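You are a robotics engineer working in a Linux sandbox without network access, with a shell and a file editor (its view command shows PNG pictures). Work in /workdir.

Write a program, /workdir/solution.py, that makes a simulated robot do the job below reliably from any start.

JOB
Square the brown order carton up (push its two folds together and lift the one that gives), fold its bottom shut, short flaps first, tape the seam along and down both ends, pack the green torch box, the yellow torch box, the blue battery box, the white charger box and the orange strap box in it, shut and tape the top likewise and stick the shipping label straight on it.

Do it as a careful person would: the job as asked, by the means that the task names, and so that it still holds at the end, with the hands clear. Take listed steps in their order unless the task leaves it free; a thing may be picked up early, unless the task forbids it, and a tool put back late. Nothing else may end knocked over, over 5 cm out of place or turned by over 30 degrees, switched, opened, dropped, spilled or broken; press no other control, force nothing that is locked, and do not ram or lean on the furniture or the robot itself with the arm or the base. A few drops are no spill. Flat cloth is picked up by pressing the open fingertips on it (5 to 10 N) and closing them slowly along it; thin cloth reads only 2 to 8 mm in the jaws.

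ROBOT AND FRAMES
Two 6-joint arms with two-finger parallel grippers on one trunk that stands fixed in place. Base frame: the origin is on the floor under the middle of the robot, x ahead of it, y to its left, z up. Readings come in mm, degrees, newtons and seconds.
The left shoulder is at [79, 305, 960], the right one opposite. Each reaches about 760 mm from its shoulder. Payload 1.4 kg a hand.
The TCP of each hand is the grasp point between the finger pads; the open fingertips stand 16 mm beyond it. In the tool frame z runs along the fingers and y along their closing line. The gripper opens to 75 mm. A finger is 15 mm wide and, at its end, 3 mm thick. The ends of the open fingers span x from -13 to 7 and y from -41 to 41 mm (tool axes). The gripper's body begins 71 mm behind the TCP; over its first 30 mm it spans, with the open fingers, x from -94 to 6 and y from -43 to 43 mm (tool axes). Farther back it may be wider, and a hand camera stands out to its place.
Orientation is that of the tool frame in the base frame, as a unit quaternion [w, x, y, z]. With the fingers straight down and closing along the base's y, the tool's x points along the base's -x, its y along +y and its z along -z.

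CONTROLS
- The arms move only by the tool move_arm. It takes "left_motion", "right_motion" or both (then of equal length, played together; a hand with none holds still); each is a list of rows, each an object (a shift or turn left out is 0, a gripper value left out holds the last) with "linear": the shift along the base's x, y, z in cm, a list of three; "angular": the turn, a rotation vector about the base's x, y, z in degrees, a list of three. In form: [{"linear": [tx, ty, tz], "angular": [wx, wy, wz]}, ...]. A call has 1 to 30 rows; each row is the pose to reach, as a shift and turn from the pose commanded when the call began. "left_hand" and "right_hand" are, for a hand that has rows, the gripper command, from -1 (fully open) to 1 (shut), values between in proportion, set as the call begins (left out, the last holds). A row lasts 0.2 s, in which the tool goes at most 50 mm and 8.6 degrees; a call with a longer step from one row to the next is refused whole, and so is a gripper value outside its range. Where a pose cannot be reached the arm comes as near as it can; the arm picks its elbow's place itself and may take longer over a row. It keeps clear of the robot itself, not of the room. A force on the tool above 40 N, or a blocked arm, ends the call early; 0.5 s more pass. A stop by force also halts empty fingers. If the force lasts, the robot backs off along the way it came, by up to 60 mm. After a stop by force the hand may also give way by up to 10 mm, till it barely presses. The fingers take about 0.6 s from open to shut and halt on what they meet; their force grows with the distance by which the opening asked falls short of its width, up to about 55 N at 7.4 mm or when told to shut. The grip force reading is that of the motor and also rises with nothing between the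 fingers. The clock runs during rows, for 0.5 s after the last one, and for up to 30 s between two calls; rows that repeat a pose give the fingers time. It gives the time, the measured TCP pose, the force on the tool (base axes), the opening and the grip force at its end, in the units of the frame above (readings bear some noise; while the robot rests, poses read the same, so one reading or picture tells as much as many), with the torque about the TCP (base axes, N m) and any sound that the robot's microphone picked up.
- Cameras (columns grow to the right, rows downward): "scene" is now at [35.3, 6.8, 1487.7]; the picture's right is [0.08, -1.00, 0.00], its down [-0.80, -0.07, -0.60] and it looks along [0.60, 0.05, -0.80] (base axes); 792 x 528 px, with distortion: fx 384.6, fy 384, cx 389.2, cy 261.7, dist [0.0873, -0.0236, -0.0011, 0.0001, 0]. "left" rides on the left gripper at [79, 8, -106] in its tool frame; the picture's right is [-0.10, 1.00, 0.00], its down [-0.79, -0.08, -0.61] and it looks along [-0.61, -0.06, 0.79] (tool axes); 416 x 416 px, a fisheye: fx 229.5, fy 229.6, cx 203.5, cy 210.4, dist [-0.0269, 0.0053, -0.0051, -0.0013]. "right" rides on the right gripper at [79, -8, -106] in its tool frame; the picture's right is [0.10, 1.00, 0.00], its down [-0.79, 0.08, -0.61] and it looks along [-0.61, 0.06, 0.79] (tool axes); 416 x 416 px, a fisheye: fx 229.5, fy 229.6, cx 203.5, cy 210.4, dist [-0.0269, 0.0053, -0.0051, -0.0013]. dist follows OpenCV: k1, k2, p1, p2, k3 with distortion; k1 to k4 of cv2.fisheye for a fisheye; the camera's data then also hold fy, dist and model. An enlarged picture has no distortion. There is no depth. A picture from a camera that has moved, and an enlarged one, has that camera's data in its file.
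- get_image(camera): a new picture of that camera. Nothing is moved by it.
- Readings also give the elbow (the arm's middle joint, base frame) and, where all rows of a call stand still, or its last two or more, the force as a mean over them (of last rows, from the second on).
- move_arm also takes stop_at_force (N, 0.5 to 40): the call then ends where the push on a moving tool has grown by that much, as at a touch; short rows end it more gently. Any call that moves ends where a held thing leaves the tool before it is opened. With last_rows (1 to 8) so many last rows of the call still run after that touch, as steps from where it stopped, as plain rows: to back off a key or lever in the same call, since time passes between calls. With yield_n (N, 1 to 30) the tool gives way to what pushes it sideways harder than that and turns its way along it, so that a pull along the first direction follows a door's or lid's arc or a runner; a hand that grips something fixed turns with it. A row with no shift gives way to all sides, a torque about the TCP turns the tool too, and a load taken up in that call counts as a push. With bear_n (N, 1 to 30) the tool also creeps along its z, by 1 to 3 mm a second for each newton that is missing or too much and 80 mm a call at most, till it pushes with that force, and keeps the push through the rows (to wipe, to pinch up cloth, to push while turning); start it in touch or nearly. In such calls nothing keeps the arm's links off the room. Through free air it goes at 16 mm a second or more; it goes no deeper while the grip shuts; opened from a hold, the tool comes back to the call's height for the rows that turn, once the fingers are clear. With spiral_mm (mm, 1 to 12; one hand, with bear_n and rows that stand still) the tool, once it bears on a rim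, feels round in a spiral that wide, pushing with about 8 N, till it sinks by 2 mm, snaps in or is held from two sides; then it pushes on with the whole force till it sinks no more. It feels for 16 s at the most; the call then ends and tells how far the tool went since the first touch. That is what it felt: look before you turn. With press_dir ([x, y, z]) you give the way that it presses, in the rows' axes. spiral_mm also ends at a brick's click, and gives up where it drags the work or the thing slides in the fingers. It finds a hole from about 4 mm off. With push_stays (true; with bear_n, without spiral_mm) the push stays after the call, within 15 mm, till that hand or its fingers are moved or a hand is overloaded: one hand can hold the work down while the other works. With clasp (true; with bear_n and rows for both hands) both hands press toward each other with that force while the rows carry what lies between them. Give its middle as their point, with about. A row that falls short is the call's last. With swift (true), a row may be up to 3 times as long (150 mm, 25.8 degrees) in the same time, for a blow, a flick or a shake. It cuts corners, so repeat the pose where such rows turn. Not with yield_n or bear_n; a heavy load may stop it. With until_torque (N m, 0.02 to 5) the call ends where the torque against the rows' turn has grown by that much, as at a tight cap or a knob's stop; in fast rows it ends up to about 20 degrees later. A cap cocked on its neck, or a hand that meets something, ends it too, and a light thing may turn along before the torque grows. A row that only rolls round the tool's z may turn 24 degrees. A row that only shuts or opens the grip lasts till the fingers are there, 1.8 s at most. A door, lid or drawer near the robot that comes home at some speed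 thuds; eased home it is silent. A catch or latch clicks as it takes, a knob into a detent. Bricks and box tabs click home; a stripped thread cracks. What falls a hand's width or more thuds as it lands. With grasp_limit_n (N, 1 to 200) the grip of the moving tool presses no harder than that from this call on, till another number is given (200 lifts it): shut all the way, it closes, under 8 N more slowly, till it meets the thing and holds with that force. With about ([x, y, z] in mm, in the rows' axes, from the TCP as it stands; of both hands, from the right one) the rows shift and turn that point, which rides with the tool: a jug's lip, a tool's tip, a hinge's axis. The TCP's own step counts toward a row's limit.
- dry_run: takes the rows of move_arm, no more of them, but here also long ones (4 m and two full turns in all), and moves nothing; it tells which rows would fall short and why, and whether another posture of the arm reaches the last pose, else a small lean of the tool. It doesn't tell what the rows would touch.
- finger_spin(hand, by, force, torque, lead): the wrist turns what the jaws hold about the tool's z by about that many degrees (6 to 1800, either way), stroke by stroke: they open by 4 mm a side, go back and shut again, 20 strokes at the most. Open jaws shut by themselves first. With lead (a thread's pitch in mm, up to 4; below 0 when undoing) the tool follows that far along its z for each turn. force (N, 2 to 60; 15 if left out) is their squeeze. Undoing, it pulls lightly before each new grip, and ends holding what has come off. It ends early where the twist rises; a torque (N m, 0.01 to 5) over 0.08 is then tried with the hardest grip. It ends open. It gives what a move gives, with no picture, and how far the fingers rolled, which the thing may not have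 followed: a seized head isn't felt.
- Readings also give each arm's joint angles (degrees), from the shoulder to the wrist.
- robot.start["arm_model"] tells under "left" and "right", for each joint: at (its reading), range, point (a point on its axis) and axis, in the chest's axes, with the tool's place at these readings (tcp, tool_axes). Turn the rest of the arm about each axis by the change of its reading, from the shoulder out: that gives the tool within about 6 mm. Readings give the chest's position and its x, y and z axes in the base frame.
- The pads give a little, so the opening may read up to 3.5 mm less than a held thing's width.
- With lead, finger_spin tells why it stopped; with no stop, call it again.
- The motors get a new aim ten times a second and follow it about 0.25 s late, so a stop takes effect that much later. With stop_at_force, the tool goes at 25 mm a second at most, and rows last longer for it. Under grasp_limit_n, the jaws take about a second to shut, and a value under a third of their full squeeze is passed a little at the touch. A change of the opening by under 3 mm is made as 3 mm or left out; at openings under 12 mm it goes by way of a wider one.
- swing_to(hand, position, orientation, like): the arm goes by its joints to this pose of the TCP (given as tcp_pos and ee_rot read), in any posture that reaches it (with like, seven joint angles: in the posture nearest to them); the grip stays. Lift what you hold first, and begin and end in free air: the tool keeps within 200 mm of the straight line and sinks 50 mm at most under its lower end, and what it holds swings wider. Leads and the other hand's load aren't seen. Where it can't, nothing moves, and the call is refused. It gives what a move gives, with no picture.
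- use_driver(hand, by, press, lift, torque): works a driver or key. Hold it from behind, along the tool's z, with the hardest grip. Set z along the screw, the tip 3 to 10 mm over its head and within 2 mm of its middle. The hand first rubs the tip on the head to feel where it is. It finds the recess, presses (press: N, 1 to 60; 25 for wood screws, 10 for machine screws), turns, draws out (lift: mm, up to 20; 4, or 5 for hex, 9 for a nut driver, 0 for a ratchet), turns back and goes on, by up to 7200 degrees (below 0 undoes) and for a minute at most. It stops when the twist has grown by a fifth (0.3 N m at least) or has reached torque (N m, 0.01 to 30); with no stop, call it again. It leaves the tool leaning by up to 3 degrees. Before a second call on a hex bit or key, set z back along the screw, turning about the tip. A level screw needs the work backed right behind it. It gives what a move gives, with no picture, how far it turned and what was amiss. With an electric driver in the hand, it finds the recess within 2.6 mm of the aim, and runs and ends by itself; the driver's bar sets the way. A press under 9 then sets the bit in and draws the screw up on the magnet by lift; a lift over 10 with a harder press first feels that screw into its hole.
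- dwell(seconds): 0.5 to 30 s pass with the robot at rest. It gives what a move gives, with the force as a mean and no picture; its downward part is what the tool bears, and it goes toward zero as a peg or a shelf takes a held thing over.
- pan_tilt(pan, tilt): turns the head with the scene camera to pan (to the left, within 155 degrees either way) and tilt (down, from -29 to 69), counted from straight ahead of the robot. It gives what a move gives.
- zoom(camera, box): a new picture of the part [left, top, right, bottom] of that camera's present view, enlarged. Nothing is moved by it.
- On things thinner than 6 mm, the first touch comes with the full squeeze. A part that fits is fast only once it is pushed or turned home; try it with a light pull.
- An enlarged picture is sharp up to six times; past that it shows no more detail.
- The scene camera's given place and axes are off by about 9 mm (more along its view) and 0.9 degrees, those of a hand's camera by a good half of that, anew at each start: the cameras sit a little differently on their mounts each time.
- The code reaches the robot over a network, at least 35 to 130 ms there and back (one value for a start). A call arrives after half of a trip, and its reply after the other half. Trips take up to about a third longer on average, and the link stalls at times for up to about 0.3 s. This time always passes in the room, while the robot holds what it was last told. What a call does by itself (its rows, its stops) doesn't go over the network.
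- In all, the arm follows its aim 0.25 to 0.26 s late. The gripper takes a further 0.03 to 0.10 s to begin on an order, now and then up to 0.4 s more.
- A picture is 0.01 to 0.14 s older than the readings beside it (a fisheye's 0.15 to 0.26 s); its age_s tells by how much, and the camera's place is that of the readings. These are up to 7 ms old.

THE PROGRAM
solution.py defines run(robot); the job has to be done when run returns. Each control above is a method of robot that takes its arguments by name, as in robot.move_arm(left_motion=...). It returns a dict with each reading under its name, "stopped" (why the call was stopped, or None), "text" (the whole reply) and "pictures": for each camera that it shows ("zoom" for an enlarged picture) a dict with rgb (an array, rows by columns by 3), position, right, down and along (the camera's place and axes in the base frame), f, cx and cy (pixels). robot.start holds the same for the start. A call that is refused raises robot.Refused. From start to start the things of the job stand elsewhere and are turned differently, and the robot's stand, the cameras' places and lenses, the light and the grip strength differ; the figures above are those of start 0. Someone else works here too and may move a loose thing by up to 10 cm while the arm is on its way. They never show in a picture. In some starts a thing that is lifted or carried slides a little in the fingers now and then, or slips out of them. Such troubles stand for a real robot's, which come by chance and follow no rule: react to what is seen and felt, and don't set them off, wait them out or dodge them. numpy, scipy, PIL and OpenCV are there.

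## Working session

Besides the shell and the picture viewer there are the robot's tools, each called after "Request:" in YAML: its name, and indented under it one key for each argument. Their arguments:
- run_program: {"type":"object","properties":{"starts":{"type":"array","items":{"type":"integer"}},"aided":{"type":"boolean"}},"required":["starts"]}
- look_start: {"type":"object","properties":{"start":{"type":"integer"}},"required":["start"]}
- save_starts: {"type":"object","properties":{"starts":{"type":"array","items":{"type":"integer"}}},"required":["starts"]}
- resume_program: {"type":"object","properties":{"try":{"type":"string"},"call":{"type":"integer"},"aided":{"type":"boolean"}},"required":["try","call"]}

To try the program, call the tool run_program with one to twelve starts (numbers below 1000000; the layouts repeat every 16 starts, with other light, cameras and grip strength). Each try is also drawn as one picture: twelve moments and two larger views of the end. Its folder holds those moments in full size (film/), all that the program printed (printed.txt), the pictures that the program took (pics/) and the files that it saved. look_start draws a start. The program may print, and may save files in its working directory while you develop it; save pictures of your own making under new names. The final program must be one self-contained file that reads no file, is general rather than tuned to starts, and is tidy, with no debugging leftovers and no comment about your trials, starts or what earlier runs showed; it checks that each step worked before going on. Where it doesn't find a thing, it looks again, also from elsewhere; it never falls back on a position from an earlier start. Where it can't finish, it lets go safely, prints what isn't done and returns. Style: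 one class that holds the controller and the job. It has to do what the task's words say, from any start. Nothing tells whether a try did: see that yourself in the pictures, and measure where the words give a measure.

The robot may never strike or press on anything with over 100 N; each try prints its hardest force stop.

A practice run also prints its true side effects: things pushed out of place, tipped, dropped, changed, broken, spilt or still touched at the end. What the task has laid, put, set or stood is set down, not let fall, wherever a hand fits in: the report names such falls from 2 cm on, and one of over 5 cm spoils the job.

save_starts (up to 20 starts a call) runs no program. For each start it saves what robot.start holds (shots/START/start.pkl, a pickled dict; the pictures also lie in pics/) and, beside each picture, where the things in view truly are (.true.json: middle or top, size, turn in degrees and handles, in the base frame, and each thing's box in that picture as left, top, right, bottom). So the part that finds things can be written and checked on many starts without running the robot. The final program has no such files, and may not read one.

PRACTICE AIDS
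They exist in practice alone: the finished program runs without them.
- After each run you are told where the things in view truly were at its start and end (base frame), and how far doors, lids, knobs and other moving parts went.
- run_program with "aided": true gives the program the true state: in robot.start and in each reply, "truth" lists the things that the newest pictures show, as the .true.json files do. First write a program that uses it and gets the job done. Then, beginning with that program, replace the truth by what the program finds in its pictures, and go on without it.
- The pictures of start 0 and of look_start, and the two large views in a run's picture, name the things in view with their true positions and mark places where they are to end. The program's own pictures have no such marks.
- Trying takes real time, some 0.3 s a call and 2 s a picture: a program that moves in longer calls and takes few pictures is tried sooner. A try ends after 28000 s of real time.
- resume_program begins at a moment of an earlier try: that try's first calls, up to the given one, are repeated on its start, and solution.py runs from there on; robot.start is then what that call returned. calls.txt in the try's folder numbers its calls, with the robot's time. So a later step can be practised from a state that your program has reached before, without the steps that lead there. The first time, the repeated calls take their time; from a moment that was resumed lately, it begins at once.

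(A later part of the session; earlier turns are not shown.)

```bash
cd /workdir; cat src/d_flaps.py src/z_end.py
```

```text
    # ------------------------------------------------------------ the flaps

    def rim(self):
        """Frame at the middle of the creases of the upper flaps."""
        return self.body() @ pose(Z * DEPTH / 2)

    def work_place(self):
        y = max(0.0, self.lane()[0] + 145)
        return vec(412 if self.lower == OPEN else 445, y, 1 + 0.07 * y)

    def on_right_flap(self, rim, angle, force=0.0, x=-44.0):
        inward, up = on_flap(angle, np.interp(angle, (22, 75), (62, 52)))
        tip = vec(x, inward - LENGTH / 2, up)
        T = rim @ over_end('right', tip, np.interp(angle, (0, 60), (25, 33)), -6)
        return loaded('right', T, (rim[:3, :3] @ into_flap(angle, Y) * force, apply(rim, tip)))

    def on_far_flap(self, rim, angle, force=0.0, shove=0.0):
        inward, up = on_flap(angle, np.interp(angle, (20, 45, 85), (68, 56, 46)), 8)
        tip = vec(WIDTH / 2 - inward, np.interp(angle, (30, 70), (-10, -40)), up)
        T = rim @ over_end('right', tip, np.interp(angle, (0, 60), (25, 45)), np.interp(angle, (0, 60), (10, 0)))
        return loaded('right', T, (rim[:3, :3] @ (into_flap(angle, -X) * force - shove * X), apply(rim, tip)))

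    def astride(self, rim, angle, force=0.0, roll=0.0, pinch=0.0):
        """The left hand astride the near flap: one finger folds the left flap, and rolling folds the near one with the other.

        As it rolls, the hand slews so that the broad roots of its fingers stay out of the far flap's way.
        """
        inward, up = on_flap(angle, np.interp(angle, (22, 85), (61, 42)))
        tip = vec(np.interp(angle, (0, 75), (-53, -48)) + min(roll, 40) / 6, LENGTH / 2 - inward, up)
        slew = np.interp(angle, (-20, 40), (20, 6)) + np.interp(roll, (40, 100), (0, 10))
        T = rim @ over_end('left', tip, np.interp(roll, (30, 100), (15, 27)), slew, roll, 26 if roll else 37)
        push = rim[:3, :3] @ into_flap(roll / 2, X) * pinch
        return loaded('left', T, (rim[:3, :3] @ into_flap(angle, -Y) * force - push * (1, 1, 0), apply(rim, tip)),
                      (push, apply(T, (-5, -24, 10))))

    def on_near_flap(self, rim, angle, force=0.0, shove=0.0, beyond=0.0):
        """One left finger on the near flap; the other reaches across the seam, bears on the far flap and braces against the gun."""
        inward, up = on_flap(angle, np.interp(angle, (40, 85), (64, 54)), 7)
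        tip = vec(inward - WIDTH / 2, 60, up)
        T = rim @ over_end('left', tip, np.interp(angle, (0, 60), (35, 40)), 0, 0, -ASTRIDE_SEAM / 2 - 1)
        return loaded('left', T, (rim[:3, :3] @ (into_flap(angle, X) * force + shove * X), apply(rim, tip)),
                      (-beyond * (Z + 0.3 * rim[:3, 1]), apply(rim, tip + (ASTRIDE_SEAM + 2) * X)))

    def fold_long_flap(self, hand, angle):
        """Follow the far flap down with the right hand, or the near one with the left.

        A finger that runs ahead of the flap slides to the crease, so each push starts from the angle reached.
        """
        def push(*stage):
            self.go(**{hand: (self.on_near_flap if hand == 'left' else self.on_far_flap)(self.rim(), *stage)}, step=14, rest=2)
            self.see_carton()
            x, _, z = apply(inverse(self.rim()) @ self.tool(hand), (5, -self.width(hand) / 2, 16))
            return np.degrees(np.arctan2(WIDTH / 2 + SIDE[hand] * x, z)) + 4

        shove = 1.0
        for _ in range(9):
            wanted = angle + 19
            angle = push(wanted, 5.6 + shove * np.interp(wanted, (45, 75), (0, 1)), shove * np.interp(wanted, (45, 75), (1, 0)))
            if angle > 66 and push(90, 11) > 80:
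                return
            shove += np.clip(0.1 * (wanted - angle), -0.8, 1.0)
        raise RuntimeError('a long flap does not go down')

    def top_values(self, view, image, xs, ys):
        """An image's values on a grid in the plane of the shut flaps."""
        xs, ys = np.meshgrid(xs, ys)
        return sampled(view, image, apply(self.rim(), np.stack([xs, ys, np.full(xs.shape, CARD / 2)], -1)))[0]

    def fold_far_flap(self):
        """It is down once its half of the opening looks as brown and bright as the near flap: the inside is darker."""
        for _ in range(3):
            rim = self.rim()
            behind = [shifted(self.on_far_flap(rim, -20), rim[:3, :3] @ shift) for shift in ((-96, -165, 0), (0, -110, 0), (0, 0, 0))]
            self.go(right=[shifted(self.tool('right'), 8 * Z), *behind], step=25)
            self.fold_long_flap('right', 0)
            view, ys = self.close_up(self.rim()[:3, 3], 170), np.arange(-15, 21, 5)
            near, far = (np.median(self.top_values(view, view['tones'][2], np.arange(x, x + 31, 5), ys)) for x in (-55, 45))
            if near - far < 0.38 and np.median(self.top_values(view, likeness(view, 'brown'), np.arange(45, 76, 5), ys)) >= 0:
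                return
        raise RuntimeError('the far flap does not stay down')

    def spread_flaps(self):
        """Bend the long flaps outward for a moment, since one that leans in would bar the short flaps' way."""
        def inside(angle, force=0.0, rise=0.0):
            rim, pair = self.rim() @ pose(R=rot(Z, 0.7 * force)), {}
            inward, up = on_flap(angle, 68, -5)
            for hand, side in SIDE.items():
                tip = vec(side * (WIDTH / 2 - inward), 30 - side * WIDTH / 2 * np.cos(np.radians(self.shear)), up + rise)
                T = rim @ over_end(hand, tip, 52 - 3 * side, 15 + 17 * side)
                pair[hand] = loaded(hand, T, (-force * rim[:3, :3] @ into_flap(angle, -side * X), apply(rim, tip)))
            return pair

        self.reach_for(lambda: inside(12, rise=55), self.see_carton, grip={'left': 0, 'right': 0})
        self.go_both([inside(12), inside(0), inside(-8, 3.5), inside(-19, 5.5)], step=12, rest=5)
        self.go_both([inside(-10, 1.5), inside(8, rise=55)], step=15)
        self.set_carton(upper=SPLAYED)
        self.see_carton()

    def fold_short_flaps(self):
        """Press both short flaps down and keep them there. Returns the rim's frame that the hands go by.

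        They only fit into a tube that stands square, so the hands twist it square halfway, and to and fro at the end.
        """
        def pressing(angle, force, twist=0.0):
            pair = {'left': self.astride(rim, min(angle, 94), 1.15 * force), 'right': self.on_right_flap(rim, angle, force)}
            return {hand: loaded(hand, T, (-SIDE[hand] * twist * rim[:3, 0], apply(T, (0, 0, 16)))) for hand, T in pair.items()}

        def start():
            rim = self.rim()
            return {'left': shifted(self.astride(rim, -20), 25 * rim[:3, 1] + 10 * Z),
                    'right': shifted(self.on_right_flap(rim, -20), -20 * rim[:3, 1])}

        self.reach_for(start, self.see_carton, grip={'left': 70, 'right': 0})
        rim, twist = self.rim(), 0.0
        self.go_both([pressing(-20, 0), pressing(0, 0), pressing(22, 4), pressing(45, 4.6)], step=10)
        self.set_carton(upper=SPLAYED[:2] + (40.0, 40.0))
        for _ in range(10 if self.lower == OPEN else 0):
            self.see_carton(with_shear=True)
            askew = self.shear - 90
            if abs(askew) < 0.9:
                break
            twist = np.clip(max(twist / askew, 0.5 / abs(askew)) * askew + np.clip(0.3 * askew, -0.9, 0.9), -5, 5)
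            self.go_both([pressing(45, 4.6, twist)], step=6, rest=2)
        rim = self.rim()
        self.go_both([pressing(45, 4.6), pressing(75, 5.4), pressing(100, 5.7)], step=10)
        for twist in (3.5, -3.5, 0) if self.lower == OPEN else ():
            self.go_both([pressing(100, 5.7, twist)], step=10, rest=2)
        if (self.tool('right') - self.on_right_flap(rim, 100))[2, 3] > 10 or (self.tool('left') - self.tool('right'))[:3, 3] @ rim[:3, 1] > 205:
            self.go_both([pressing(75, 3), pressing(40, 0), start()], step=15)
            raise RuntimeError('the short flaps do not go down')
        return rim

    def fold_flaps(self):
        """Fold the short flaps, then the long ones. The left hand stays on them and holds them flat."""
        self.slide_carton(self.work_place())
        self.spread_flaps()
        first = self.fold_short_flaps()
        self.go(right=[self.on_right_flap(first, *stage) for stage in ((70, 2), (40, 0), (40, 0, 25), (70, 3.5, 25), (100, 5.7, 25))], step=12)
        self.set_carton(upper=HALF_SHUT)
        self.go(left=[self.astride(first, 96, 6.7, *stage) for stage in ((30, 1), (50, 3), (65, 4), (80, 4.5), (100, 5.5))],
                step=10, turn=5, grip={'left': 45})
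        self.grip('left', 49, rest=1)  # jaws that opened last count as empty, so the flap may shift in them
        self.see_carton()

        self.go(right=self.on_right_flap(first, 80, 0, 25), step=25, rest=0)
        self.fold_far_flap()
        self.go(left=[self.astride(first, 92, 0, 70), self.astride(first, 88, 0, 40), shifted(self.astride(first, 88, 0, 5), 15 * Z)],
                step=12, grip={'left': ASTRIDE_SEAM})
        self.go(left=[self.on_near_flap(self.rim(), angle) for angle in (8, 20)], step=12, rest=0)
        self.fold_long_flap('left', 25)
        self.go(left=self.on_near_flap(self.rim(), 90, 8, beyond=8), step=12, rest=2)
        off = self.on_far_flap(self.rim(), 90)
        self.go(right=[off, shifted(off, 70 * Z - 60 * first[:3, 1])], step=20)
        self.holding_flaps = True
        self.set_carton(upper=SHUT, shear=90.0)
        self.see_carton()

    def steps(self):
        return [('find the things', self.survey),
                ('lay the tape gun ready', self.lay_gun_ready),
                ('square the carton up', self.square_up),
                ('stand it bottom up', self.turn_carton),
                ('fold the bottom shut', self.fold_flaps),
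                ('tape the bottom', self.tape_seam),
                ('tip it over', self.turn_carton),
                ('stand it upright', lambda: self.turn_carton(70)),
                ('pack the boxes', self.pack),
                ('fold the top shut', self.fold_flaps),
                ('tape the top', self.tape_seam),
                ('put the tape gun back', self.put_gun_back),
                ('lay the label on the carton', self.lay_label),
                ('rub the label down', self.rub_label)]

    def let_go(self):
        """Take the hands off, put down what they still hold and park them. A hand that holds untaped flaps shut stays."""
        hands = ('right',) if self.holding_flaps else HANDS
        for hand in hands:
            self.back_off(hand)
        if self.load['left'] is not None:
            self.put_box_back()
        if self.load['right'] is not None and 'gun' not in self.solids:
            if not self.holding_flaps:
                self.travel(left=ALOFT)
            self.lay_gun(self.poses['gun'])
        self.park(*hands)

    def succeeds(self, name, step, tries=4):
        for attempt in range(tries):
            try:
                if attempt:
                    self.let_go()
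                    self.overview()
                step()
                return True
            except RuntimeError as trouble:
                print(f'Trouble in trying to {name}: {trouble}')
        return False

    def work(self):
        steps = self.steps()
        for index, (name, step) in enumerate(steps):
            if not self.succeeds(name, step):
                self.holding_flaps = False
                self.succeeds('let go', self.let_go)
                print('Not done:', '; '.join(name for name, _ in steps[index:]))
                return
        print('The carton is packed, taped and labelled.')


def run(robot):
    CartonPacker(robot).work()
```

```bash
cd /workdir; cat src/c_sight.py src/d_carton.py
```

```text
    # ------------------------------------------------------------ seeing

    def unhidden(self, view, bare=False):
        """Per pixel: 0 where an arm or, unless bare, what it holds is in the way, else 1."""
        clear = np.ones(view['rgb'].shape[:2], np.float32)
        for hand in HANDS:
            beads = self.beads(hand, solve(hand, self.tool(hand))[0], self.width(hand), bare)
            depths = (beads[:, :3] - view['position']) @ view['along']
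            beads, depths = beads[depths > 60], depths[depths > 60]
            for pixel, radius in zip(project(view, beads[:, :3]), view['f'] * (1.15 * beads[:, 3] + 11) / depths):
                cv2.circle(clear, tuple(int(value) for value in pixel.clip(-9000, 9000)), int(radius), 0, -1)
        return clear

    def overview(self):
        """The head's whole view, with its colours worked out and what lies beyond the table masked."""
        view = remounted(self.call('get_image', camera='scene')['pictures']['scene'], self.mount)
        if self.tint is None:
            self.tint = table_tint(view)
        values, unhidden = chroma(view), self.unhidden(view)
        light = table_light(values, self.tint, unhidden)
        self.head = dict(view, size=view['rgb'].shape[1::-1], rgb=None, lights=np.dstack([values[..., 2], light]))
        tiles = corners(solid(pose(), (x, y, TABLE), (130, 200, 0)) for x in range(215, 1020, 130) for y in range(-700, 701, 200))
        return dict(view, tones=tones(values, self.tint, light), unhidden=unhidden * (outline(view, tiles) > 0), print=3)

    def close_up(self, point, radius, bare=False):
        """An enlarged view from the head of what lies within radius of a point, matched to the overview's exposure."""
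        size = np.array(self.head['size'])
        half = radius * self.head['f'] / np.dot(point - self.head['position'], self.head['along'])
        half = np.clip(half, size[1] / 12, size[1] / 2) * size / size[1]
        middle = np.clip(project(self.head, point), half, size - half)
        left, top, right, bottom = box = [int(value) for value in (*(middle - half), *(middle + half))]
        view = halved(remounted(self.call('zoom', camera='scene', box=box)['pictures']['zoom'], self.mount))
        values, unhidden = chroma(view), self.unhidden(view, bare)
        before, light = np.moveaxis(cv2.resize(self.head['lights'][top:bottom, left:right], unhidden.shape[::-1]), -1, 0)
        exposure = np.median((values[..., 2] - before)[unhidden >= unhidden.max()])
        strokes = 3 if view['f'] < 600 else 5  # pixels across printed strokes
        return dict(view, tones=tones(values, self.tint, light + exposure), unhidden=unhidden, print=strokes)

    def calibrate(self):
        views = []
        for pan, tilt in ((-45, 66), (-30, 35), (30, 35), (45, 66), (0, 68), (0, 53)):
            self.call('pan_tilt', pan=pan, tilt=tilt)
            views.append(self.call('get_image', camera='scene')['pictures']['scene'])
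        self.mount = mounting_error(views)

    def search(self, view, scores, model, height, yaws, joined=5):
        """The places (x, y, yaw) at which a model fits patches of its colour, the best first."""
        def cover(place):
            return covered(view, scores, model(*place))

        def fit(place):
            return agreement(view, scores, model(*place))

        def centred(point, yaw):
            moments = cv2.moments(outline(view, sum(model(*point[:2], yaw)[::2], [])) * view['unhidden'])
            middle = on_plane(view, vec(moments['m10'], moments['m01']) / (moments['m00'] + 1), height)
            return vec(*(2 * point - middle)[:2], yaw)

        points = patches(view, scores[0], height, joined)
        behind, beside, _ = apply(inverse(self.poses['card']), points).T
        groups = [sorted((centred(point, yaw) for yaw in yaws), key=cover)[-4:] for point in points[(behind < 0) | (abs(beside) > 260)]]
        found = [max((fitted(view, scores, model, trial, (12, 12, 8), rounds=1) for trial in group), key=cover)
                 for group in sorted(groups, key=lambda group: fit(group[-1]))[-5:]]
        return sorted((place for place in found if fit(place) > 0), key=fit, reverse=True)

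    def locate(self, name, scoring, model, height, radius, yaws, guess=None, joined=5, good=0.6, around=None):
        """A thing's place (x, y, yaw) and a view of it. It is sought at guess, around a point, all over, then with the head turned."""
        def guesses():
            if guess is not None:
                yield guess
            for point in (guess, around):
                if point is not None:
                    view = self.close_up(vec(*point[:2], height), radius + 170)
                    yield from self.search(view, scoring(view), model, height, yaws, joined)[:2]
            for pan in (0, 30, -30):
                if pan:
                    self.call('pan_tilt', pan=pan, tilt=50)
                view = self.overview()
                if pan:
                    self.call('pan_tilt', pan=0, tilt=53)
                    self.overview()
                yield from self.search(view, scoring(view), model, height, yaws, joined)[:3]

        for trial in guesses():
            near = self.close_up(vec(*trial[:2], height), radius)
            scores = scoring(near)
            if trial is guess and in_sight(near, model(*guess)) < 0.25 and covered(near, scores[:1], model(*guess)) > -20:
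                return guess, near
            turns = (0, 180) if len(scores) > 1 else (0,)
            place = max((fitted(near, scores, model, trial + (0, 0, turn), (8, 8, 4)) for turn in turns),
                        key=lambda place: covered(near, scores, model(*place)))
            if agreement(near, scores, model(*place)) > good:
                return place, near
        raise RuntimeError(f'the {name} is not to be seen')

    def known_place(self, name):
        return vec(*self.poses[name][:2, 3], heading(self.poses[name])) if name in self.poses else None

    def body(self, place=None, shear=None):
        """Frame at the middle of the carton's walls, with z toward its upper (or near) end."""
        place = self.place if place is None else place
        if self.lying:
            rise = CARD + WIDTH / 2 * np.sin(np.radians(self.shear if shear is None else shear))
            return level(*place, TABLE + rise) @ pose(R=rot(Y, -90))
        return level(*place, TABLE + DEPTH / 2 + (FLAP if self.lower == OPEN else CARD / 2))

    def carton_at(self, place=None, shear=None, upper=None):
        return carton_solids(self.body(place, shear), self.shear if shear is None else shear,
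                             self.upper if upper is None else upper, self.lower)

    def set_carton(self, place=None, **state):
        self.place = self.place if place is None else np.array(place, float)
        vars(self).update(state)
        self.solids['carton'] = self.carton_at()

    def see_carton(self, with_shear=False):
        """The carton's place, and the angle between its walls as long as that can change."""
        def model(x, y, yaw, shear=self.shear):
            return [corners(self.carton_at((x, y, yaw), shear))]

        def scoring(view):
            flaps = [solid(self.rim(), (15, 0, 55), (WIDTH + 50, LENGTH + 50, 110))] if self.upper == HALF_SHUT else []
            contents = [solid(self.rim(), (0, 0, -35), (WIDTH, LENGTH - 40, 0))] if self.packed else []
            if self.packed and self.upper == SHUT:
                contents = [solid(self.label_place(), (0, 0, 0), (LABEL_SIZE[0] + 50, LABEL_SIZE[1] + 40, 0))]
            score = likeness(view, 'brown') * (outline(view, corners(flaps)) == 0)
            score = np.where(outline(view, corners(self.solids['card'])) > 0, score.clip(-1, 0), score)
            return [np.where(outline(view, corners(contents)) > 0, score.clip(0), score)]

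        (x, y, yaw), view = self.locate('carton', scoring, model, self.body((0, 0, 0))[2, 3], 260, range(-45, 46, 15), self.place,
                                        good=0.3 if self.upper == HALF_SHUT else 0.55)
        place = vec(x, y, wrap(yaw, 180))
        if with_shear or self.shear > 45 and self.lower == OPEN and self.upper in (OPEN, SPLAYED):
            *place, self.shear = fitted(view, scoring(view), model, vec(*place, self.shear), (5, 5, 2, 4))
        self.set_carton(place)
        return view

    def see_tube(self):
        """The lying carton's place and the angle between its walls."""
        view = self.close_up(vec(*self.place[:2], TABLE + 70), 290)
        scores = [likeness(view, 'brown')]

        def model(x, y, yaw, shear):
            return [corners(self.carton_at((x, y, yaw), np.clip(shear, 2, 135)))]

        x, y, _ = next(iter(patches(view, scores[0], TABLE + 70, 5)), (*self.place[:2], 0))
        found = [fitted(view, scores, model, vec(x, y, self.place[2], shear), (12, 12, 5, 12)) for shear in (5, 50, 90)]
        best = max(found, key=lambda parameters: agreement(view, scores, model(*parameters)))
        self.set_carton(best[:3], shear=float(np.clip(best[3], 2, 135)))
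        if agreement(view, scores, model(*best)) < 0.6:
            self.see_carton()

    def see_gun(self):
        place, _ = self.locate('tape gun', coloured('red'), lambda *place: [gun_red_parts(level(*place, GUN_HEIGHT))], GUN_HEIGHT + 20,
                            190, range(0, 360, 15), self.known_place('gun'), joined=25)
        self.set_gun(level(*place, GUN_HEIGHT))

    def set_gun(self, G):
        self.poses['gun'], self.solids['gun'] = G, gun_solids(G)

    def see_label(self):
        def model(*place):
            return [label_parts(level(*place, LABEL_HEIGHT), FLAT)]

        (x, y, yaw), _ = self.locate('label', coloured('white'), model, LABEL_HEIGHT, 110, range(-45, 46, 15), self.known_place('label'))
        label = self.poses['label'] = level(x, y, wrap(yaw, 180), LABEL_HEIGHT)
        self.solids['feeder'] = [solid(label, (26, 0, -38), (114, 116, 76)), solid(label, (0, 0, 0), (*LABEL_SIZE, 2))]

    def resting(self, colour, x, y, yaw):
        """The pose of a box at a place on its board, or beside it."""
        outside = max((max(np.abs(apply(inverse(T), (x, y, 0))[:2]) - half[:2]) for T, half in self.solids.get('order board', [])), default=-99)
        return level(x, y, yaw, np.interp(outside, (-10, 20), (BOARD_TOP, TABLE)) + GOODS[colour][2] / 2)

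    def box_model(self, colour):
        return lambda *place: box_layers(self.resting(colour, *place), np.array(GOODS[colour]), self.head['position'])

    def box_scoring(self, colour):
        """Scores a view for a box, leaving out what the boxes in front of it hide."""
        def distance(name):
            return np.linalg.norm((self.poses[name][:3, 3] - self.head['position'])[:2]) if name in self.poses else np.inf

        in_front = corners(self.solids[name][0] for name in GOODS if name in self.solids and distance(name) < distance(colour) - 30)
        return lambda view: box_scores(dict(view, unhidden=view['unhidden'] * (outline(view, in_front) == 0)), colour)

    def see_box(self, colour):
        length, _, height = GOODS[colour]
        others = [self.poses[name][:3, 3] for name in GOODS if name in self.solids]
        place, view = self.locate(colour + ' box', self.box_scoring(colour), self.box_model(colour), BOARD_TOP + height / 2, length / 2 + 50,
                                  range(0, 360, 20), self.known_place(colour), good=0.45, around=np.mean(others, 0) if others else None)
        self.set_box(colour, self.resting(colour, *place))
        return view

    def box_has_moved(self, colour, before):
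        """Whether a box, of which the hand may now hide a part, fits its known place worse than in an earlier view."""
        layers = self.box_model(colour)(*self.known_place(colour))
        now = self.close_up(self.poses[colour][:3, 3], GOODS[colour][0] / 2 + 50)
        fits = [agreement(view, [score * now['unhidden'] for score in self.box_scoring(colour)(view)], layers) for view in (before, now)]
        return fits[1] < fits[0] - 0.25

    def set_box(self, colour, B):
        self.poses[colour], self.solids[colour] = B, [solid(B, (0, 0, 0), GOODS[colour])]

    def see_card(self):
        def model(*place):
            return [corners([sign_solid(level(*place))])]

        view = self.overview()
        white = [cv2.morphologyEx(likeness(view, 'white'), cv2.MORPH_CLOSE, np.ones((25, 25))) * view['unhidden']]
        trial = max((vec(x, y, 0) for x in range(500, 900, 40) for y in range(-200, 350, 50)), key=lambda place: covered(view, white, model(*place)))
        self.poses['card'] = level(*fitted(view, white, model, trial, (20, 20, 4)))
        self.solids['card'] = [sign_solid(self.poses['card'])]

    def see_scale(self):
        """Correct the head camera's place along its view by the known size of the flat carton."""
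        def model(x, y, yaw, nearer):
            return [[part - nearer * view['along'] * (0, 0, 1) for part in corners(self.carton_at((x, y, yaw)))]]

        view = self.see_carton()
        nearer = fitted(view, [likeness(view, 'brown')], model, vec(*self.place, -OUTLINE_GAIN), (3, 3, 1, 8))[3]
        self.mount[2] += np.clip(nearer + OUTLINE_GAIN, -20, 20)
        self.overview()
        self.see_carton()

    def see_boards(self):
        """The two boards, each of which lies under some of the things."""
        goods = np.mean([self.poses[colour][:2, 3] for colour in GOODS], 0)
        tools = (self.poses['label'][:2, 3] + 2 * self.poses['gun'][:2, 3]) / 3
        for name, size, middle, yaw in (('order board', (210, 320, 8), goods, heading(self.poses['green'])),
                                        ('tools board', (340, 270, 8), tools, heading(self.poses['label']))):
            def model(*place, size=size):
                return [corners([solid(level(*place), (0, 0, 4), size)])]

            near = self.close_up(vec(*middle, TABLE), 260)
            self.poses[name] = level(*fitted(near, [likeness(near, 'slate')], model, vec(*middle, yaw), (25, 25, 4)))
            self.solids[name] = [solid(self.poses[name], (0, 0, 4), size)]

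    def survey(self):
        self.travel(PARKED, PARKED, grip={'left': 0, 'right': 0})
        self.calibrate()
        self.see_card()
        self.see_scale()
        self.see_gun()
        self.see_label()
        for colour in GOODS:
            self.see_box(colour)
        self.see_boards()

    # ------------------------------------------------------------ squaring the carton

    def lane(self):
        """The range of y between the two boards."""
        right, left = (np.vstack(corners(self.solids[name]))[:, 1] for name in ('tools board', 'order board'))
        return right.max(), left.min()

    def at_folds(self, base, shear, force, leans, lift=0.0, apart=0.0):
        """Both hands squeezing the folds of the lying carton. base is the middle of the wall it lies on."""
        R = base[:3, :3]
        left_tip = apply(base, (0, LENGTH / 2 + 4 + apart, lift))
        fold = apply(base, vec(0, -LENGTH / 2 - 2 - apart, 4) + rot(X, -shear) @ (0, -WIDTH, 0))
        squeeze = force * unit(apply(base, (0, LENGTH / 2, 4)) - fold)
        ahead = np.interp(np.hypot(fold[0] - 60, fold[1] + 300) + 0.5 * (fold[2] - TABLE), (480, 610), (20, 44))
        tilts = min(20, 0.35 * (left_tip[0] - 278)), min(ahead, 0.35 * (fold[0] - 278))  # the cameras stay clear of the trunk
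        left, right = (R @ rot(X, -lean) @ rot(Y, -tilt) @ DOWN for lean, tilt in zip(leans, tilts))
        overlap = np.interp(shear, (2, 8, 22, 45, 78, 90, 127), (3, 9, 9, 13, 19, 28, 26))
        planted = -Z * min(force, 2.5) * (lift == 0)
        return {'left': loaded('left', at_tip(left_tip, left, x=6), (planted - squeeze * (1, 1, 0.3), left_tip)),
                'right': loaded('right', pose(fold + right @ (-2, -5, overlap - 16), right), (squeeze + 0.6 * Z * (shear > 3), fold))}

    def base_frame(self):
        return level(*self.place) @ pose((0, WIDTH / 2 * np.cos(np.radians(self.shear)), 0))

    def reach_for(self, goals, see, grip):
        """Travel to the poses that goals() gives, and look again there, until the carton is where they expect it."""
        for _ in range(4):
            before = self.place
            self.travel(**goals(), grip=grip)
            see()
            if np.linalg.norm((self.place - before) * (1, 1, 2.5)) < 15:
                return
        raise RuntimeError('the carton does not stay put')

    def pop(self):
        """Push the folds of the flat carton together, lifting the right one, until it gives.

        It gives most readily with the left fold pushed low down and the right one high up, so both hands lean to the left,
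        for which the carton is first taken a little away from the boxes.
        Returns the heights at which the hands felt the table, and the carton's base frame.
        """
        def start(height):
            pair = self.at_folds(self.base_frame(), 2, 0, (6, -4), apart=12)
            return {hand: shifted(pair[hand], Z * height) for hand in HANDS}

        def squeeze(base, *stages, rest=2):
            pairs = [self.at_folds(base, *stage) for stage in stages]
            self.go_both([{hand: shifted(pair[hand], felt[hand]) for hand in HANDS} for pair in pairs], step=8, rest=rest)
            return np.linalg.norm(apply(self.tool('left'), (0, 0, 16)) - apply(self.tool('right'), (0, 0, 10)))

        self.reach_for(lambda: start(70), self.see_carton, grip={'left': 0, 'right': 0})
        base, above, leans = self.base_frame(), start(70), (26, 10)
        aside = shifted(base, -40 * Y)
        soft, firm = (self.at_folds(aside, 22, force, leans)['right'] for force in (0, 15))
        force = min(21, 15 * LONGEST_LAG / np.linalg.norm((firm - soft)[:3, 3]))
        felt = self.feel_down(start(0))
        felt['right'][2] -= 2
        flat = squeeze(base, (2, 0, (6, -4), 2, 12), (2, 3, (8, -6), 2), (2, 8, (8, -6), 0.5))
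        squeeze(base, (8, 8, (8, -8), 0.5), (22, 7, (8, 0), 0.5), rest=0)
        squeeze(aside, (22, 7, (16, 5), 0.5), (22, 7, leans, 0.5), (22, 8, leans))
        for rest in (8, 14) + (20,) * 14:
            squeeze(aside, (22, 10, leans), (22, force, leans), rest=rest)
            shorter = flat - squeeze(aside, (24, 9, leans), (42, 7, (26, 6)), rest=6)
            if shorter > 5:
                self.see_tube()
                if self.shear > 22:
                    return felt, aside
            if shorter > 20:
                break
        squeeze(base, (22, 5, (8, 0), 0.5), (3, 4, (8, -6), 0.5), (3, 0, (8, -6), 4, 10))
        self.go_both([above])
        raise RuntimeError('the carton did not open')

    def square_up(self):
        """Open the carton and fold it past square for a while, so that it springs back to square."""
        def held(base, shear, force, lift=12.0, apart=0.0):
            leans = np.interp(shear, (70, 100, 125), (26, 46, 60)), np.interp(shear, (42, 85, 125), (6, 24, 28))
            pair = self.at_folds(base, shear, force, leans, lift, apart)
            return {hand: shifted(pair[hand], felt[hand]) for hand in HANDS}

        self.see_tube()
        if self.shear > 85:
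            return
        if self.shear < 15:
            self.set_carton(shear=2.0)
            (felt, base), shear = self.pop(), 42.0
        else:
            felt, base, shear = dict.fromkeys(HANDS, 0 * Z), self.base_frame(), self.shear
            self.travel(**{hand: shifted(T, 30 * Z) for hand, T in held(base, shear, 0, apart=25).items()}, grip={'left': 0, 'right': 0})
            self.go_both([held(base, shear, 0, apart=15)], step=12)
        right, left = self.lane()
        goal = level(410, max(right + 145, left - 330), 0)
        self.go_both([held(blend(base, goal, share), shear + (78 - shear) * share, 6 - 1.5 * share) for share in np.linspace(0, 1, 5)]
                     + [held(goal, shear, 4) for shear in (90, 102, 115, 127)], step=10, rest=2)
        self.call('dwell', seconds=10)
        self.go_both([held(goal, shear, 0) for shear in (110, 95, 82)] + [held(goal, 78, 0, lift=70, apart=45)], step=15)
        self.set_carton((*goal[:2, 3], 0), shear=90.0)
        self.see_tube()
        if self.shear < 85:
            raise RuntimeError('the carton is not square')

    # ------------------------------------------------------------ moving the carton

    def clasped(self, middle, yaw, pitch, force, apart=0.0):
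        """Both hands pressing the outer face of an open finger on the carton's end walls."""
        W, pair = pose(middle, rot(Z, yaw) @ rot(Y, pitch)), {}
        for hand, side in SIDE.items():
            tip = vec(0, side * (LENGTH / 2 + 2 + apart), 0)
            R = frame(rot(Z, -25 * side) @ X, -Z)
            T = W @ at_tip(tip, R, x=1, y=-side * (FULL_OPENING / 2 + 3))
            pair[hand] = loaded(hand, T, (0.6 * Z * (force > 0) - side * force * W[:3, 1], apply(W, tip)))
        return pair

    def balance_point(self):
        return apply(self.body(), Z * 15 * ((self.lower == SHUT) - (self.upper == SHUT)))

    def clasp_way(self, goal, turn, pitch, heavy=False):
        """Arguments of clasped along the way that takes the carton to goal, turning it forward by a right angle or not at all."""
        start, yaw, force = self.balance_point(), self.place[2], 10 if heavy else 6
        ahead = ((np.vstack(corners(self.solids['carton'])) - start) @ rot(Z, yaw)[:, 0]).max()
        lift = 28 if turn else 0 if heavy else 12

        def stage(share, rise, *squeeze):
            gone, angle = min(1, 2 * share), 90 * turn * share
            height = (rot(Y, -angle) @ vec(ahead, 0, start[2] - TABLE))[2]
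            return (vec(*(start[:2] + gone * (goal[:2] - start[:2])), TABLE + height + rise), yaw + gone * (goal[2] - yaw), pitch + angle, *squeeze)

        return ([stage(0, 15, 0, 28), stage(0, 0, 0, 8), stage(0, 0, force)] + [stage(share, lift, force) for share in np.linspace(0, 1, 7)]
                + [stage(1, -3, force), stage(1, -5, 2.5), stage(1, -2, 0, 6), stage(1, 10, 0, 28)])

    def best_clasp(self, goals, turn, heavy=False):
        """The roomiest way to one of the goals: its room, the goal and the hands' pitch."""
        obstacles, options = self.obstacles('carton'), []
        for goal, pitch in itertools.product(goals, (15, 20, 25, 30, 35) if turn else (30, 45, 60, 75, 90)):
            pairs = [self.clasped(*stage) for stage in self.clasp_way(goal, turn, pitch, heavy)]
            room = min(self.room(hand, np.array([pair[hand] for pair in pairs]), obstacles, FULL_OPENING).min() for hand in HANDS)
            options.append((min(room, 35) - 0.05 * abs(pitch - (25 if turn else 55)), goal, pitch))
        return max(options, key=lambda option: option[0])

    def carry_carton(self, goals, turn=False, heavy=False):
        plan = {}

        def approach():
            room, plan['goal'], plan['pitch'] = self.best_clasp(goals, turn, heavy)
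            if room < -4:
                raise RuntimeError('the hands have no room to take the carton')
            return self.clasped(*self.clasp_way(plan['goal'], turn, plan['pitch'], heavy)[0])

        self.reach_for(approach, self.see_carton, grip=dict.fromkeys(HANDS, FULL_OPENING))
        pairs = [self.clasped(*stage) for stage in self.clasp_way(plan['goal'], turn, plan['pitch'], heavy)]
        self.go_both(pairs[1:3], step=9, rest=2)
        self.go_both(pairs[3:-3], step=12, turn=5, rest=1)
        self.go_both(pairs[-3:-2], step=3, rest=3)
        self.go_both(pairs[-2:], step=9, grip=dict.fromkeys(HANDS, FULL_OPENING))
        if turn:
            if not self.lying:
                self.upper, self.lower = self.lower, self.upper
            self.lying = not self.lying
        self.set_carton(plan['goal'])
        self.see_carton()

    def slide_carton(self, goal, slack=12):
        """Bring the carton to a place, unless it is there already."""
        for _ in range(3):
            if np.linalg.norm((self.place - goal) * (1, 1, 3)) < slack:
                return
            self.carry_carton([goal], heavy=bool(self.packed))
            slack = max(slack, 25)

    def turn_carton(self, prefer_y=0.0):
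        """Tip the carton forward, away from the robot, by a right angle."""
        right, left = self.lane()
        middle = (right + left) / 2
        goals = [(x, y, 0) for x in (385, 400) for y in {np.clip(prefer_y, right + 150, left - 150), middle}]
        if self.best_clasp(goals, True)[0] < 10:
            self.slide_carton((420, middle, 0))
        self.carry_carton(goals, turn=True)
```

```bash
cd /workdir; cat src/e_tape.py src/g_label.py
```

```text
    # ------------------------------------------------------------ the tape gun

    def holding(self, G, *pushes):
        """The right hand's command that has the gun at G, bearing its weight and pushing as given."""
        return loaded('right', G @ self.gun_grip, (GUN_WEIGHT * Z, apply(G, GUN_CENTROID)), *pushes)

    def held_gun(self):
        return self.tool('right') @ inverse(self.gun_grip)

    def take_gun(self, slant=None):
        grip = handle_grip(slant)
        for _ in range(4):
            self.see_gun()
            G = self.poses['gun']
            self.travel(right=shifted(G @ grip, 85 * Z), grip={'right': 60})
            self.see_gun()
            if rows_between(G, self.poses['gun'], 9, 5) > 1:
                continue
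            if self.descend('right', G @ grip, 40 * Z) < 9:
                self.grip('right', 0, rest=5)
                if 17 < self.width('right') < 29:
                    self.gun_grip, self.roller_error = inverse(G) @ self.tool('right'), np.zeros(3)
                    self.load['right'] = placed(inverse(self.gun_grip), GUN_BEADS)
                    del self.solids['gun']
                    self.go(right=self.holding(shifted(G, 70 * Z)), step=15)
                    return
            self.grip('right', 60)
            self.go(right=shifted(G @ grip, 85 * Z))
            self.park('right')
        raise RuntimeError('the tape gun could not be taken')

    def lay_gun(self, G):
        self.travel(right=self.holding(shifted(G, 60 * Z)), step=28)
        self.go(right=[self.holding(shifted(G, 12 * Z)), shifted(G @ self.gun_grip, -2 * Z)], step=10, rest=3)
        self.load['right'] = None
        self.grip('right', 60)
        self.set_gun(G)
        self.go(right=shifted(self.aim['right'], 85 * Z))

    def ready_place(self):
        """Where the gun lies crosswise on its board, so that the hand can take it either way round."""
        def merit(G):
            raised = shifted(G, 70 * Z)
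            holds = [handle_grip(slant) for slant in (None, HIGH_SLANT, LOW_SLANT)]
            grips = [shifted(G @ hold, height * Z) for hold in holds for height in (0, 85)]
            grips += [loaded('right', raised @ hold, (GUN_WEIGHT * Z, raised[:3, 3])) for hold in holds]
            q, margin = solve('right', np.array(grips))
            hand, gun = self.beads('right', q, 60)[:, UPPER_BEADS:], placed(G, GUN_BEADS)
            return min(margin.min(), *(gap_to_solids(beads, self.solids['feeder'], floor=0).min() for beads in (hand, gun)))

        places = [self.poses['tools board'] @ level(x, y, yaw, GUN_HEIGHT - TABLE)
                  for y, yaw, x in itertools.product((-60, -45, -30, -75), (-90, -100, -80, -110, -70), (-85, -100, -70))]
        return max(places, key=lambda G: min(merit(G), 22))

    def lay_gun_ready(self):
        place = self.ready_place()
        self.take_gun()
        self.poses.setdefault('gun home', self.poses['gun'])
        self.lay_gun(place)
        self.park('right')
        self.see_gun()

    def put_gun_back(self):
        for _ in range(3):
            self.take_gun()
            self.lay_gun(self.poses['gun home'])
            self.park('right')
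            self.see_gun()
            if rows_between(self.poses['gun'], self.poses['gun home'], 25, 12) < 1:
                return
        raise RuntimeError('the tape gun is not back in its place')

    # ------------------------------------------------------------ taping

    def seam(self):
        """Frame in the middle of the shut flaps, as the right hand's readings have it when the roller is there."""
        return shifted(self.rim(), CARD / 2 * Z - self.roller_error)

    def rolling(self, y, z, attitude, force=(0, 0)):
        """The right hand's command that has the roller at (y, z) in the seam's plane, pushing along y and z."""
        seam = self.seam()
        G = seam @ gun_on_seam(y, z, *attitude)
        return self.holding(G, (seam[:3, :3] @ vec(0, *force), apply(G, ROLLER)))

    def roll(self, *stages, step=8):
        """Take the gun through stages, each as rolling takes it. Returns where the roller got to, and whether tape came off the roll."""
        self.sounds = []
        self.go(right=[self.rolling(*stage) for stage in stages], step=step, turn=4, rest=2)
        return apply(inverse(self.seam()) @ self.held_gun(), ROLLER), 'rip' in self.sounds

    def sight_gun(self, on_top=False):
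        """Look where the roller truly is and whether the gun has turned in the jaws. On the carton, the roller's height is known."""
        def seen_at(*error):
            return pose(roller + error[:3], from_rotvec(error[3:]) @ G[:3, :3]) @ pose(-ROLLER)

        def model(*error):
            return gun_layers(seen_at(*error), from_behind=G[1, 0] < -0.6)

        def turned(angle):
            error = (tcp - roller) - rot(G[:3, 1], angle) @ (tcp - roller)
            return vec(*error[:2], self.rim()[2, 3] + CARD / 2 + 12 - roller[2] if on_top else -7, *(angle * G[:3, 1]))

        G, tcp = self.held_gun(), self.tool('right')[:3, 3]
        roller = apply(G, ROLLER)
        view = self.close_up(apply(G, (10, -15, 0)), 170, bare=True)
        tape, red, dark = (likeness(view, colour) for colour in ('tape', 'red', 'dark'))
        both = np.maximum(tape, red)
        scores = [score * (120 / view['f']) ** 2 for score in (both.clip(-1, 0), both.clip(0), (red.clip(0) - tape.clip(0)) / 2, dark)]
        error = max((fitted(view, scores, model, turned(angle), (8, 8, 0.01 if on_top else 2, 1.5, 1.5, 1.5)) for angle in (0, -9, 9)),
                    key=lambda error: covered(view, scores, model(*error)) - 0.02 * error[3:] @ error[3:])
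        if agreement(view, [both], model(*error)) < 0.3:
            raise RuntimeError('the tape gun is not where the hand should hold it')
        if abs(error[3:] @ G[:3, 1]) > 5:
            self.gun_grip[:3, :3] = rot(Y, -error[3:] @ G[:3, 1]) @ self.gun_grip[:3, :3]
        self.roller_error = roller + error[:3] - apply(self.held_gun(), ROLLER)

    def see_seam(self):
        """The shut carton's place, set right by its seam: the tape on it or, as a raised flap's edge only seems farther, a near dark line."""
        def merit(change):
            shift, turn = change
            columns = np.round(shift - xs[0] - ys * np.radians(turn)).astype(int)
            return score[np.arange(len(ys)), columns].sum() - 0.002 * shift ** 2 - 0.05 * turn ** 2

        view, xs, ys = self.see_carton(), np.arange(-60, 61), np.arange(-115, 116, 5)
        light, tape, seen = (self.top_values(view, image, xs, ys) for image in (view['tones'][2], likeness(view, 'tape'), view['unhidden']))
        line = (cv2.blur(light, (11, 1)) - light).clip(0, 0.1) * seen * (tape < 0) * (xs < 6)
        score = cv2.blur(tape.clip(0), (49, 1)) + 2 * line
        shift, turn = max(itertools.product(range(-18, 19), np.arange(-5, 5.1, 0.5)), key=merit)
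        self.set_carton(self.place + vec(*shift * self.rim()[:2, 0], turn))

    def pinning(self, stance, height=0.0, force=(0, 0)):
        """The left hand pinning the carton by its seam, from above the right arm."""
        y, slew, pitch, roll = stance
        rim = self.rim()
        tip = apply(rim, (-6, y, CARD / 2 + height))
        T = at_tip(tip, rot(Z, slew) @ rot(Y, -pitch) @ DOWN @ rot(Z, roll))
        return loaded('left', T, (rim[:3, :3] @ vec(0, *force), tip))

    def plan_left_end(self):
        """The gun's attitude for the left end wall and the pinning hand's stance that leave the arms the most room.

        The robot keeps the commanded poses apart, so there has to be room between those as well as between the true ones.
        """
        seam, obstacles = self.seam(), self.obstacles('carton')
        carton = [solid(seam, (0, 0, -100), (WIDTH, LENGTH, 200))]
        stages = ((128, 12, (1, -3.5)), (147, 0, (0.5, -1.5)), (AT_WALL, -TAIL, (-7, -1.5)), (AT_WALL + 3, -TAIL + 8, (0, 0)))
        usual, spread = vec(58, 10, -2, -14, -18, 45, -10), vec(2.5, 6, 2.5, 10, 10, 3, 12)

        def lacks(change):
            attitude, stance = np.split(usual + spread * change, [3])
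            true = [seam @ gun_on_seam(y, z, *attitude) @ self.gun_grip for y, z, _ in stages]
            q, margins = solve('right', np.array([true, [self.rolling(y, z, attitude, force) for y, z, force in stages]]))
            right, commanded = self.beads('right', q, bare=True)
            left = self.beads('left', solve('left', np.array([self.pinning(stance), self.pinning(stance, 0, (3, -9))]))[0], 0)
            rooms = (gap_to_beads(commanded, left[1]) - 14, gap_to_beads(right, left[0]) - 8, 3 * margins.min(0),
                     2 * gap_to_solids(right[:, UPPER_BEADS:], obstacles), 2 * gap_to_solids(right[:, UPPER_BEADS:], carton))
            return np.concatenate([((28 - np.ravel(rooms)).clip(0) ** 2) / 20, 1.5 * change])

        change = least_squares(lacks, np.full(7, 0.1), bounds=(-2, 2), diff_step=0.3, max_nfev=15).x
        return np.split(usual + spread * change, [3])

    def tape_right_end(self):
        """Press the tape's end on the right wall and roll up over the edge."""
        upright, low = ((-10, 0, tilt + (0 if self.lower == OPEN else 4)) for tilt in (0, 5))
        for aside in (0, 0, 10, -10):
            self.travel(right=self.rolling(-AT_WALL - 50, -50, low), step=28)
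            self.see_seam()
            self.sight_gun()
            self.roller_error[0] += aside
            (_, y, _), _ = self.roll((-AT_WALL, -TAIL, low), (-AT_WALL, -TAIL, low, (6.5, 0)))
            self.roller_error[1] -= np.clip(y + AT_WALL - 5, -12, 15)
            if self.roll((-AT_WALL, -23, upright, (6, 0)), (-AT_WALL, -8, upright, (4.5, 0)))[1]:
                break
            self.roll((-AT_WALL, -8, upright), (-AT_WALL - 40, -8, upright), step=20)
        else:
            raise RuntimeError('the tape does not stick')
        for lift in (0, 1, 2, 3):
            (_, y, z), _ = self.roll((-AT_WALL, 2, upright, (3, lift)), (-138, 8, upright, (2.3, lift)), (-132, 12, upright, (1.8, lift - 0.7)))
            if y > -129 and z > 5:
                self.roll((-122, 12, upright, (1.5, -3)), (-108, 12, (-8, 0, 0), (1.5, -5)), (-90, 12, (-5, 0, 0), (1.5, -6)))
                return
        raise RuntimeError('the roller does not come over the edge')

    def tape_along(self, start, end):
        """Roll from one stage on the seam to another, and once more if no tape comes off."""
        for _ in range(3):
            self.sight_gun(on_top=True)
            if self.roll((*start, (0, -6)), (*end, (1, -6.5)))[1]:
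                return
            self.roll(end, (end[0], 45, end[2]), (start[0] - 15, 45, start[2]), (start[0] - 15, *start[1:]), (start[0] - 15, *start[1:], (0, -6)), step=14)
        raise RuntimeError('the tape does not stick')

    def tape_left_end(self, attitude):
        """Roll over the left edge and down the wall. Returns whether tape came off there."""
        for further in (0, 6, 12):
            (_, _, z), _ = self.roll(*((y + further, z, attitude, force) for y, z, force in (
                (128, 12, (1, -3.5)), (136, 10, (1, -2.5)), (141, 0, (0.5, -1.5)), (141, -10, (-0.5, -0.5)))))
            if z < -2:
                break
        else:
            raise RuntimeError('the roller does not come over the edge')
        for force in (7, 8.5, 10):
            self.roll((AT_WALL, -16, attitude, (-force, 0)))
            _, stuck = self.roll((AT_WALL, -TAIL, attitude, (-force, -1.5)))
            self.roll((AT_WALL + 3, -TAIL + 8, attitude))
            if stuck:
                return True
            self.roll((AT_WALL + 3, -16, attitude))
        return False

    def hold_flaps(self):
        self.reach_for(lambda: {'left': shifted(self.on_near_flap(self.rim(), 90), 50 * Z)}, self.see_carton, grip={'left': ASTRIDE_SEAM})
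        self.go(left=[self.on_near_flap(self.rim(), 90), self.on_near_flap(self.rim(), 90, 8, beyond=8)], step=12, rest=2)
        self.holding_flaps = True

    def tape_shows(self):
        """Whether tape is seen on the seam from end to end."""
        view = self.close_up(self.rim()[:3, 3], 170)
        return (self.top_values(view, likeness(view, 'tape'), np.linspace(-6, 6, 5), np.arange(-116, 117, 2)).mean(1) > 0).all()

    def tape_seam(self):
        """Up the right end, along the seam and down the left end. The left hand holds the flaps until the tape does."""
        if not self.holding_flaps:
            self.hold_flaps()
        self.take_gun(HIGH_SLANT if self.lower == OPEN else LOW_SLANT)
        self.tape_right_end()
        self.tape_along((-85, 12, (-5, 0, 0)), (22, 12, (0, 0, 0)))

        T = self.tool('left')
        self.holding_flaps = False
        self.go(left=[T, shifted(T, (0, 10, 25)), shifted(T, (0, 60, 55))], step=14, grip={'left': ASTRIDE_SEAM + 6})
        self.travel(left=ALOFT, grip={'left': 0})
        attitude, _ = self.plan_left_end()
        self.roll((50, 12, attitude, (0, -5.5)))
        self.see_seam()
        self.tape_along((55, 12, attitude), (110, 12, attitude))
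        self.see_seam()
        attitude, stance = self.plan_left_end()
        self.roll((110, 12, attitude, (0, -6)))
        self.travel(left=self.pinning(stance, 30))
        self.go(left=[self.pinning(stance, 0, force) for force in ((0, 0), (0, -8), (3, -9))], step=8, rest=2)
        stuck = self.tape_left_end(attitude)
        self.go(left=[self.pinning(stance), self.pinning(stance, 30)], step=12, grip={'left': 6})
        self.travel(left=ALOFT)
        self.roll((AT_WALL + 12, -20, attitude), (AT_WALL + 12, 30, attitude), (100, 55, 0.6 * attitude), (0, 40, 0.1 * attitude), step=20)
        self.lay_gun(self.poses['gun'])
        self.park()
        self.see_seam()
        if not (stuck and self.tape_shows()):
            raise RuntimeError('the tape has a gap')

    # ------------------------------------------------------------ the label

    def pinching(self, L, pitch, height=0.0):
        """The right hand's pose that has the near end of a label at L between its fingertips."""
        return L @ at_tip(vec(PINCH_DEPTH - LABEL_SIZE[0] / 2, 0, height), rot(Y, pitch) @ rot(X, 90) @ frame(X, -Z))

    def label_at(self, L, profile):
        """The pose near L at which a label with the given profile is seen, and how well it fits there."""
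        def model(*place):
            return [label_parts(level(*place, L[2, 3]), profile)]

        view = self.close_up(L[:3, 3], 100)
        scores = [likeness(view, 'white')]
        place = fitted(view, scores, model, vec(*L[:2, 3], heading(L)), (5, 5, 3))
        return level(*place, L[2, 3]), agreement(view, scores, model(*place))

    def take_label(self):
        for _ in range(4):
            self.see_label()
            L = self.poses['label']
            T, back = self.pinching(L, 28, 4), -L[:3, 0]
            self.travel(right=shifted(T, 50 * back), grip={'right': 28})
            self.see_label()
            if rows_between(L, self.poses['label'], 6, 4) > 1:
                continue
            self.go(right=shifted(T, 18 * back), step=10, rest=2)
            self.go(right=shifted(T, self.lag('right').clip(-8, 8)), step=8, rest=2)
            self.grip('right', 0, rest=6)
            self.go(right=[shifted(T, 12 * back + 8 * Z), shifted(T, 35 * back + 30 * Z), shifted(T, 50 * back + 100 * Z)], step=7, rest=3)
            if self.label_at(shifted(L, 50 * back + 40 * Z), HANGING)[1] > 0.4:
                self.load['right'] = strung(((0, 0, 30), (0, -12, 85), 38))
                return
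            self.park('right')
        raise RuntimeError('the label could not be taken')

    def label_place(self):
        """Where the label belongs: lengthwise on the near flap, as the instruction card shows it."""
        return self.rim() @ pose((-45, 0, CARD / 2), rot(Z, 90))

    def lay_label(self):
        """Let the label down on the carton, free end first, and line it up by sight before the fingers leave it."""
        self.see_carton(with_shear=True)
        if self.load['right'] is None:
            self.take_label()
        self.travel(right=self.pinching(self.label_place(), 22, 85), step=25)
        self.load['right'] = np.zeros((0, 4))  # still held, but no longer masked in pictures
        self.see_carton()
        L = self.label_place()
        for pitch, height, profile, shift, turn in ((22, 22, LANDING, 6, 3), (27, 4, LANDED, 3, 0.6)):
            for _ in range(4):
                self.go(right=self.pinching(L, pitch, height), step=6, rest=3)
                self.see_carton()
                seen, fit = self.label_at(self.label_place(), profile)
                if fit < 0.6:
                    raise RuntimeError('the label is not where the fingers should hold it')
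                if rows_between(seen, self.label_place(), shift, turn) < 1:
                    break
                L = self.label_place() @ inverse(seen) @ L
        self.load['right'] = None
        self.grip('right', 12)
        self.go(right=[shifted(self.pinching(L, 27, height), -back * L[:3, 0]) for back, height in ((30, 5), (60, 45))], step=6)

    def rub_label(self):
        """Press the label on in its middle, then rub all over it, line by line."""
        def finger(x, y, force, height=0.0, drag=0.0):
            tip = apply(L, (x, y, height))
            return loaded('right', at_tip(tip, self.rim()[:3, :3] @ rot(X, 10) @ DOWN), (drag * L[:3, 0] - force * Z, tip))

        def pin(height, force=0.0):
            tip = apply(self.rim(), (0, 108, CARD / 2 + height))
            return loaded('left', over_end('left', tip, 40, 0), (-force * Z, tip))

        self.park('right')
        self.reach_for(lambda: {'left': pin(30)}, self.see_carton, grip={'left': 0})
        self.go(left=[pin(0), pin(0, 9)], step=10)
        self.see_carton()
        L, fit = self.label_at(self.label_place(), FLAT)
        if fit < 0.6:
            raise RuntimeError('the label does not lie on the carton')
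        self.travel(right=finger(0, 0, 0, 30), grip={'right': 0})
        for x in (0, 40, -40):
            self.go(right=[finger(x, 0, 0, 12), finger(x, 0, 0), finger(x, 0, 10)], step=8, rest=3)
            self.go(right=[finger(x, 0, 0), finger(x, 0, 0, 12)], step=15, rest=0)
        for y in (0, -15, 15, -29, 29):
            self.go(right=[finger(0, y, 0, 12), finger(0, y, 0), finger(0, y, 6)], step=10, rest=0)
            for side in (1, -1):
                self.go(right=finger(side * 58, y, 6, drag=side * 3.5), step=12)
            self.go(right=[finger(-58, y, 0), finger(-58, y, 0, 12)], step=15, rest=0)
        self.go([pin(0), pin(40)], finger(-55, 0, 0, 50), step=15)
        self.park()
        self.see_carton(with_shear=True)
        L, fit = self.label_at(self.label_place(), FLAT)
        if fit < 0.6 or rows_between(L, self.label_place(), 12, 3) > 1:
            raise RuntimeError('the label is not straight')
```

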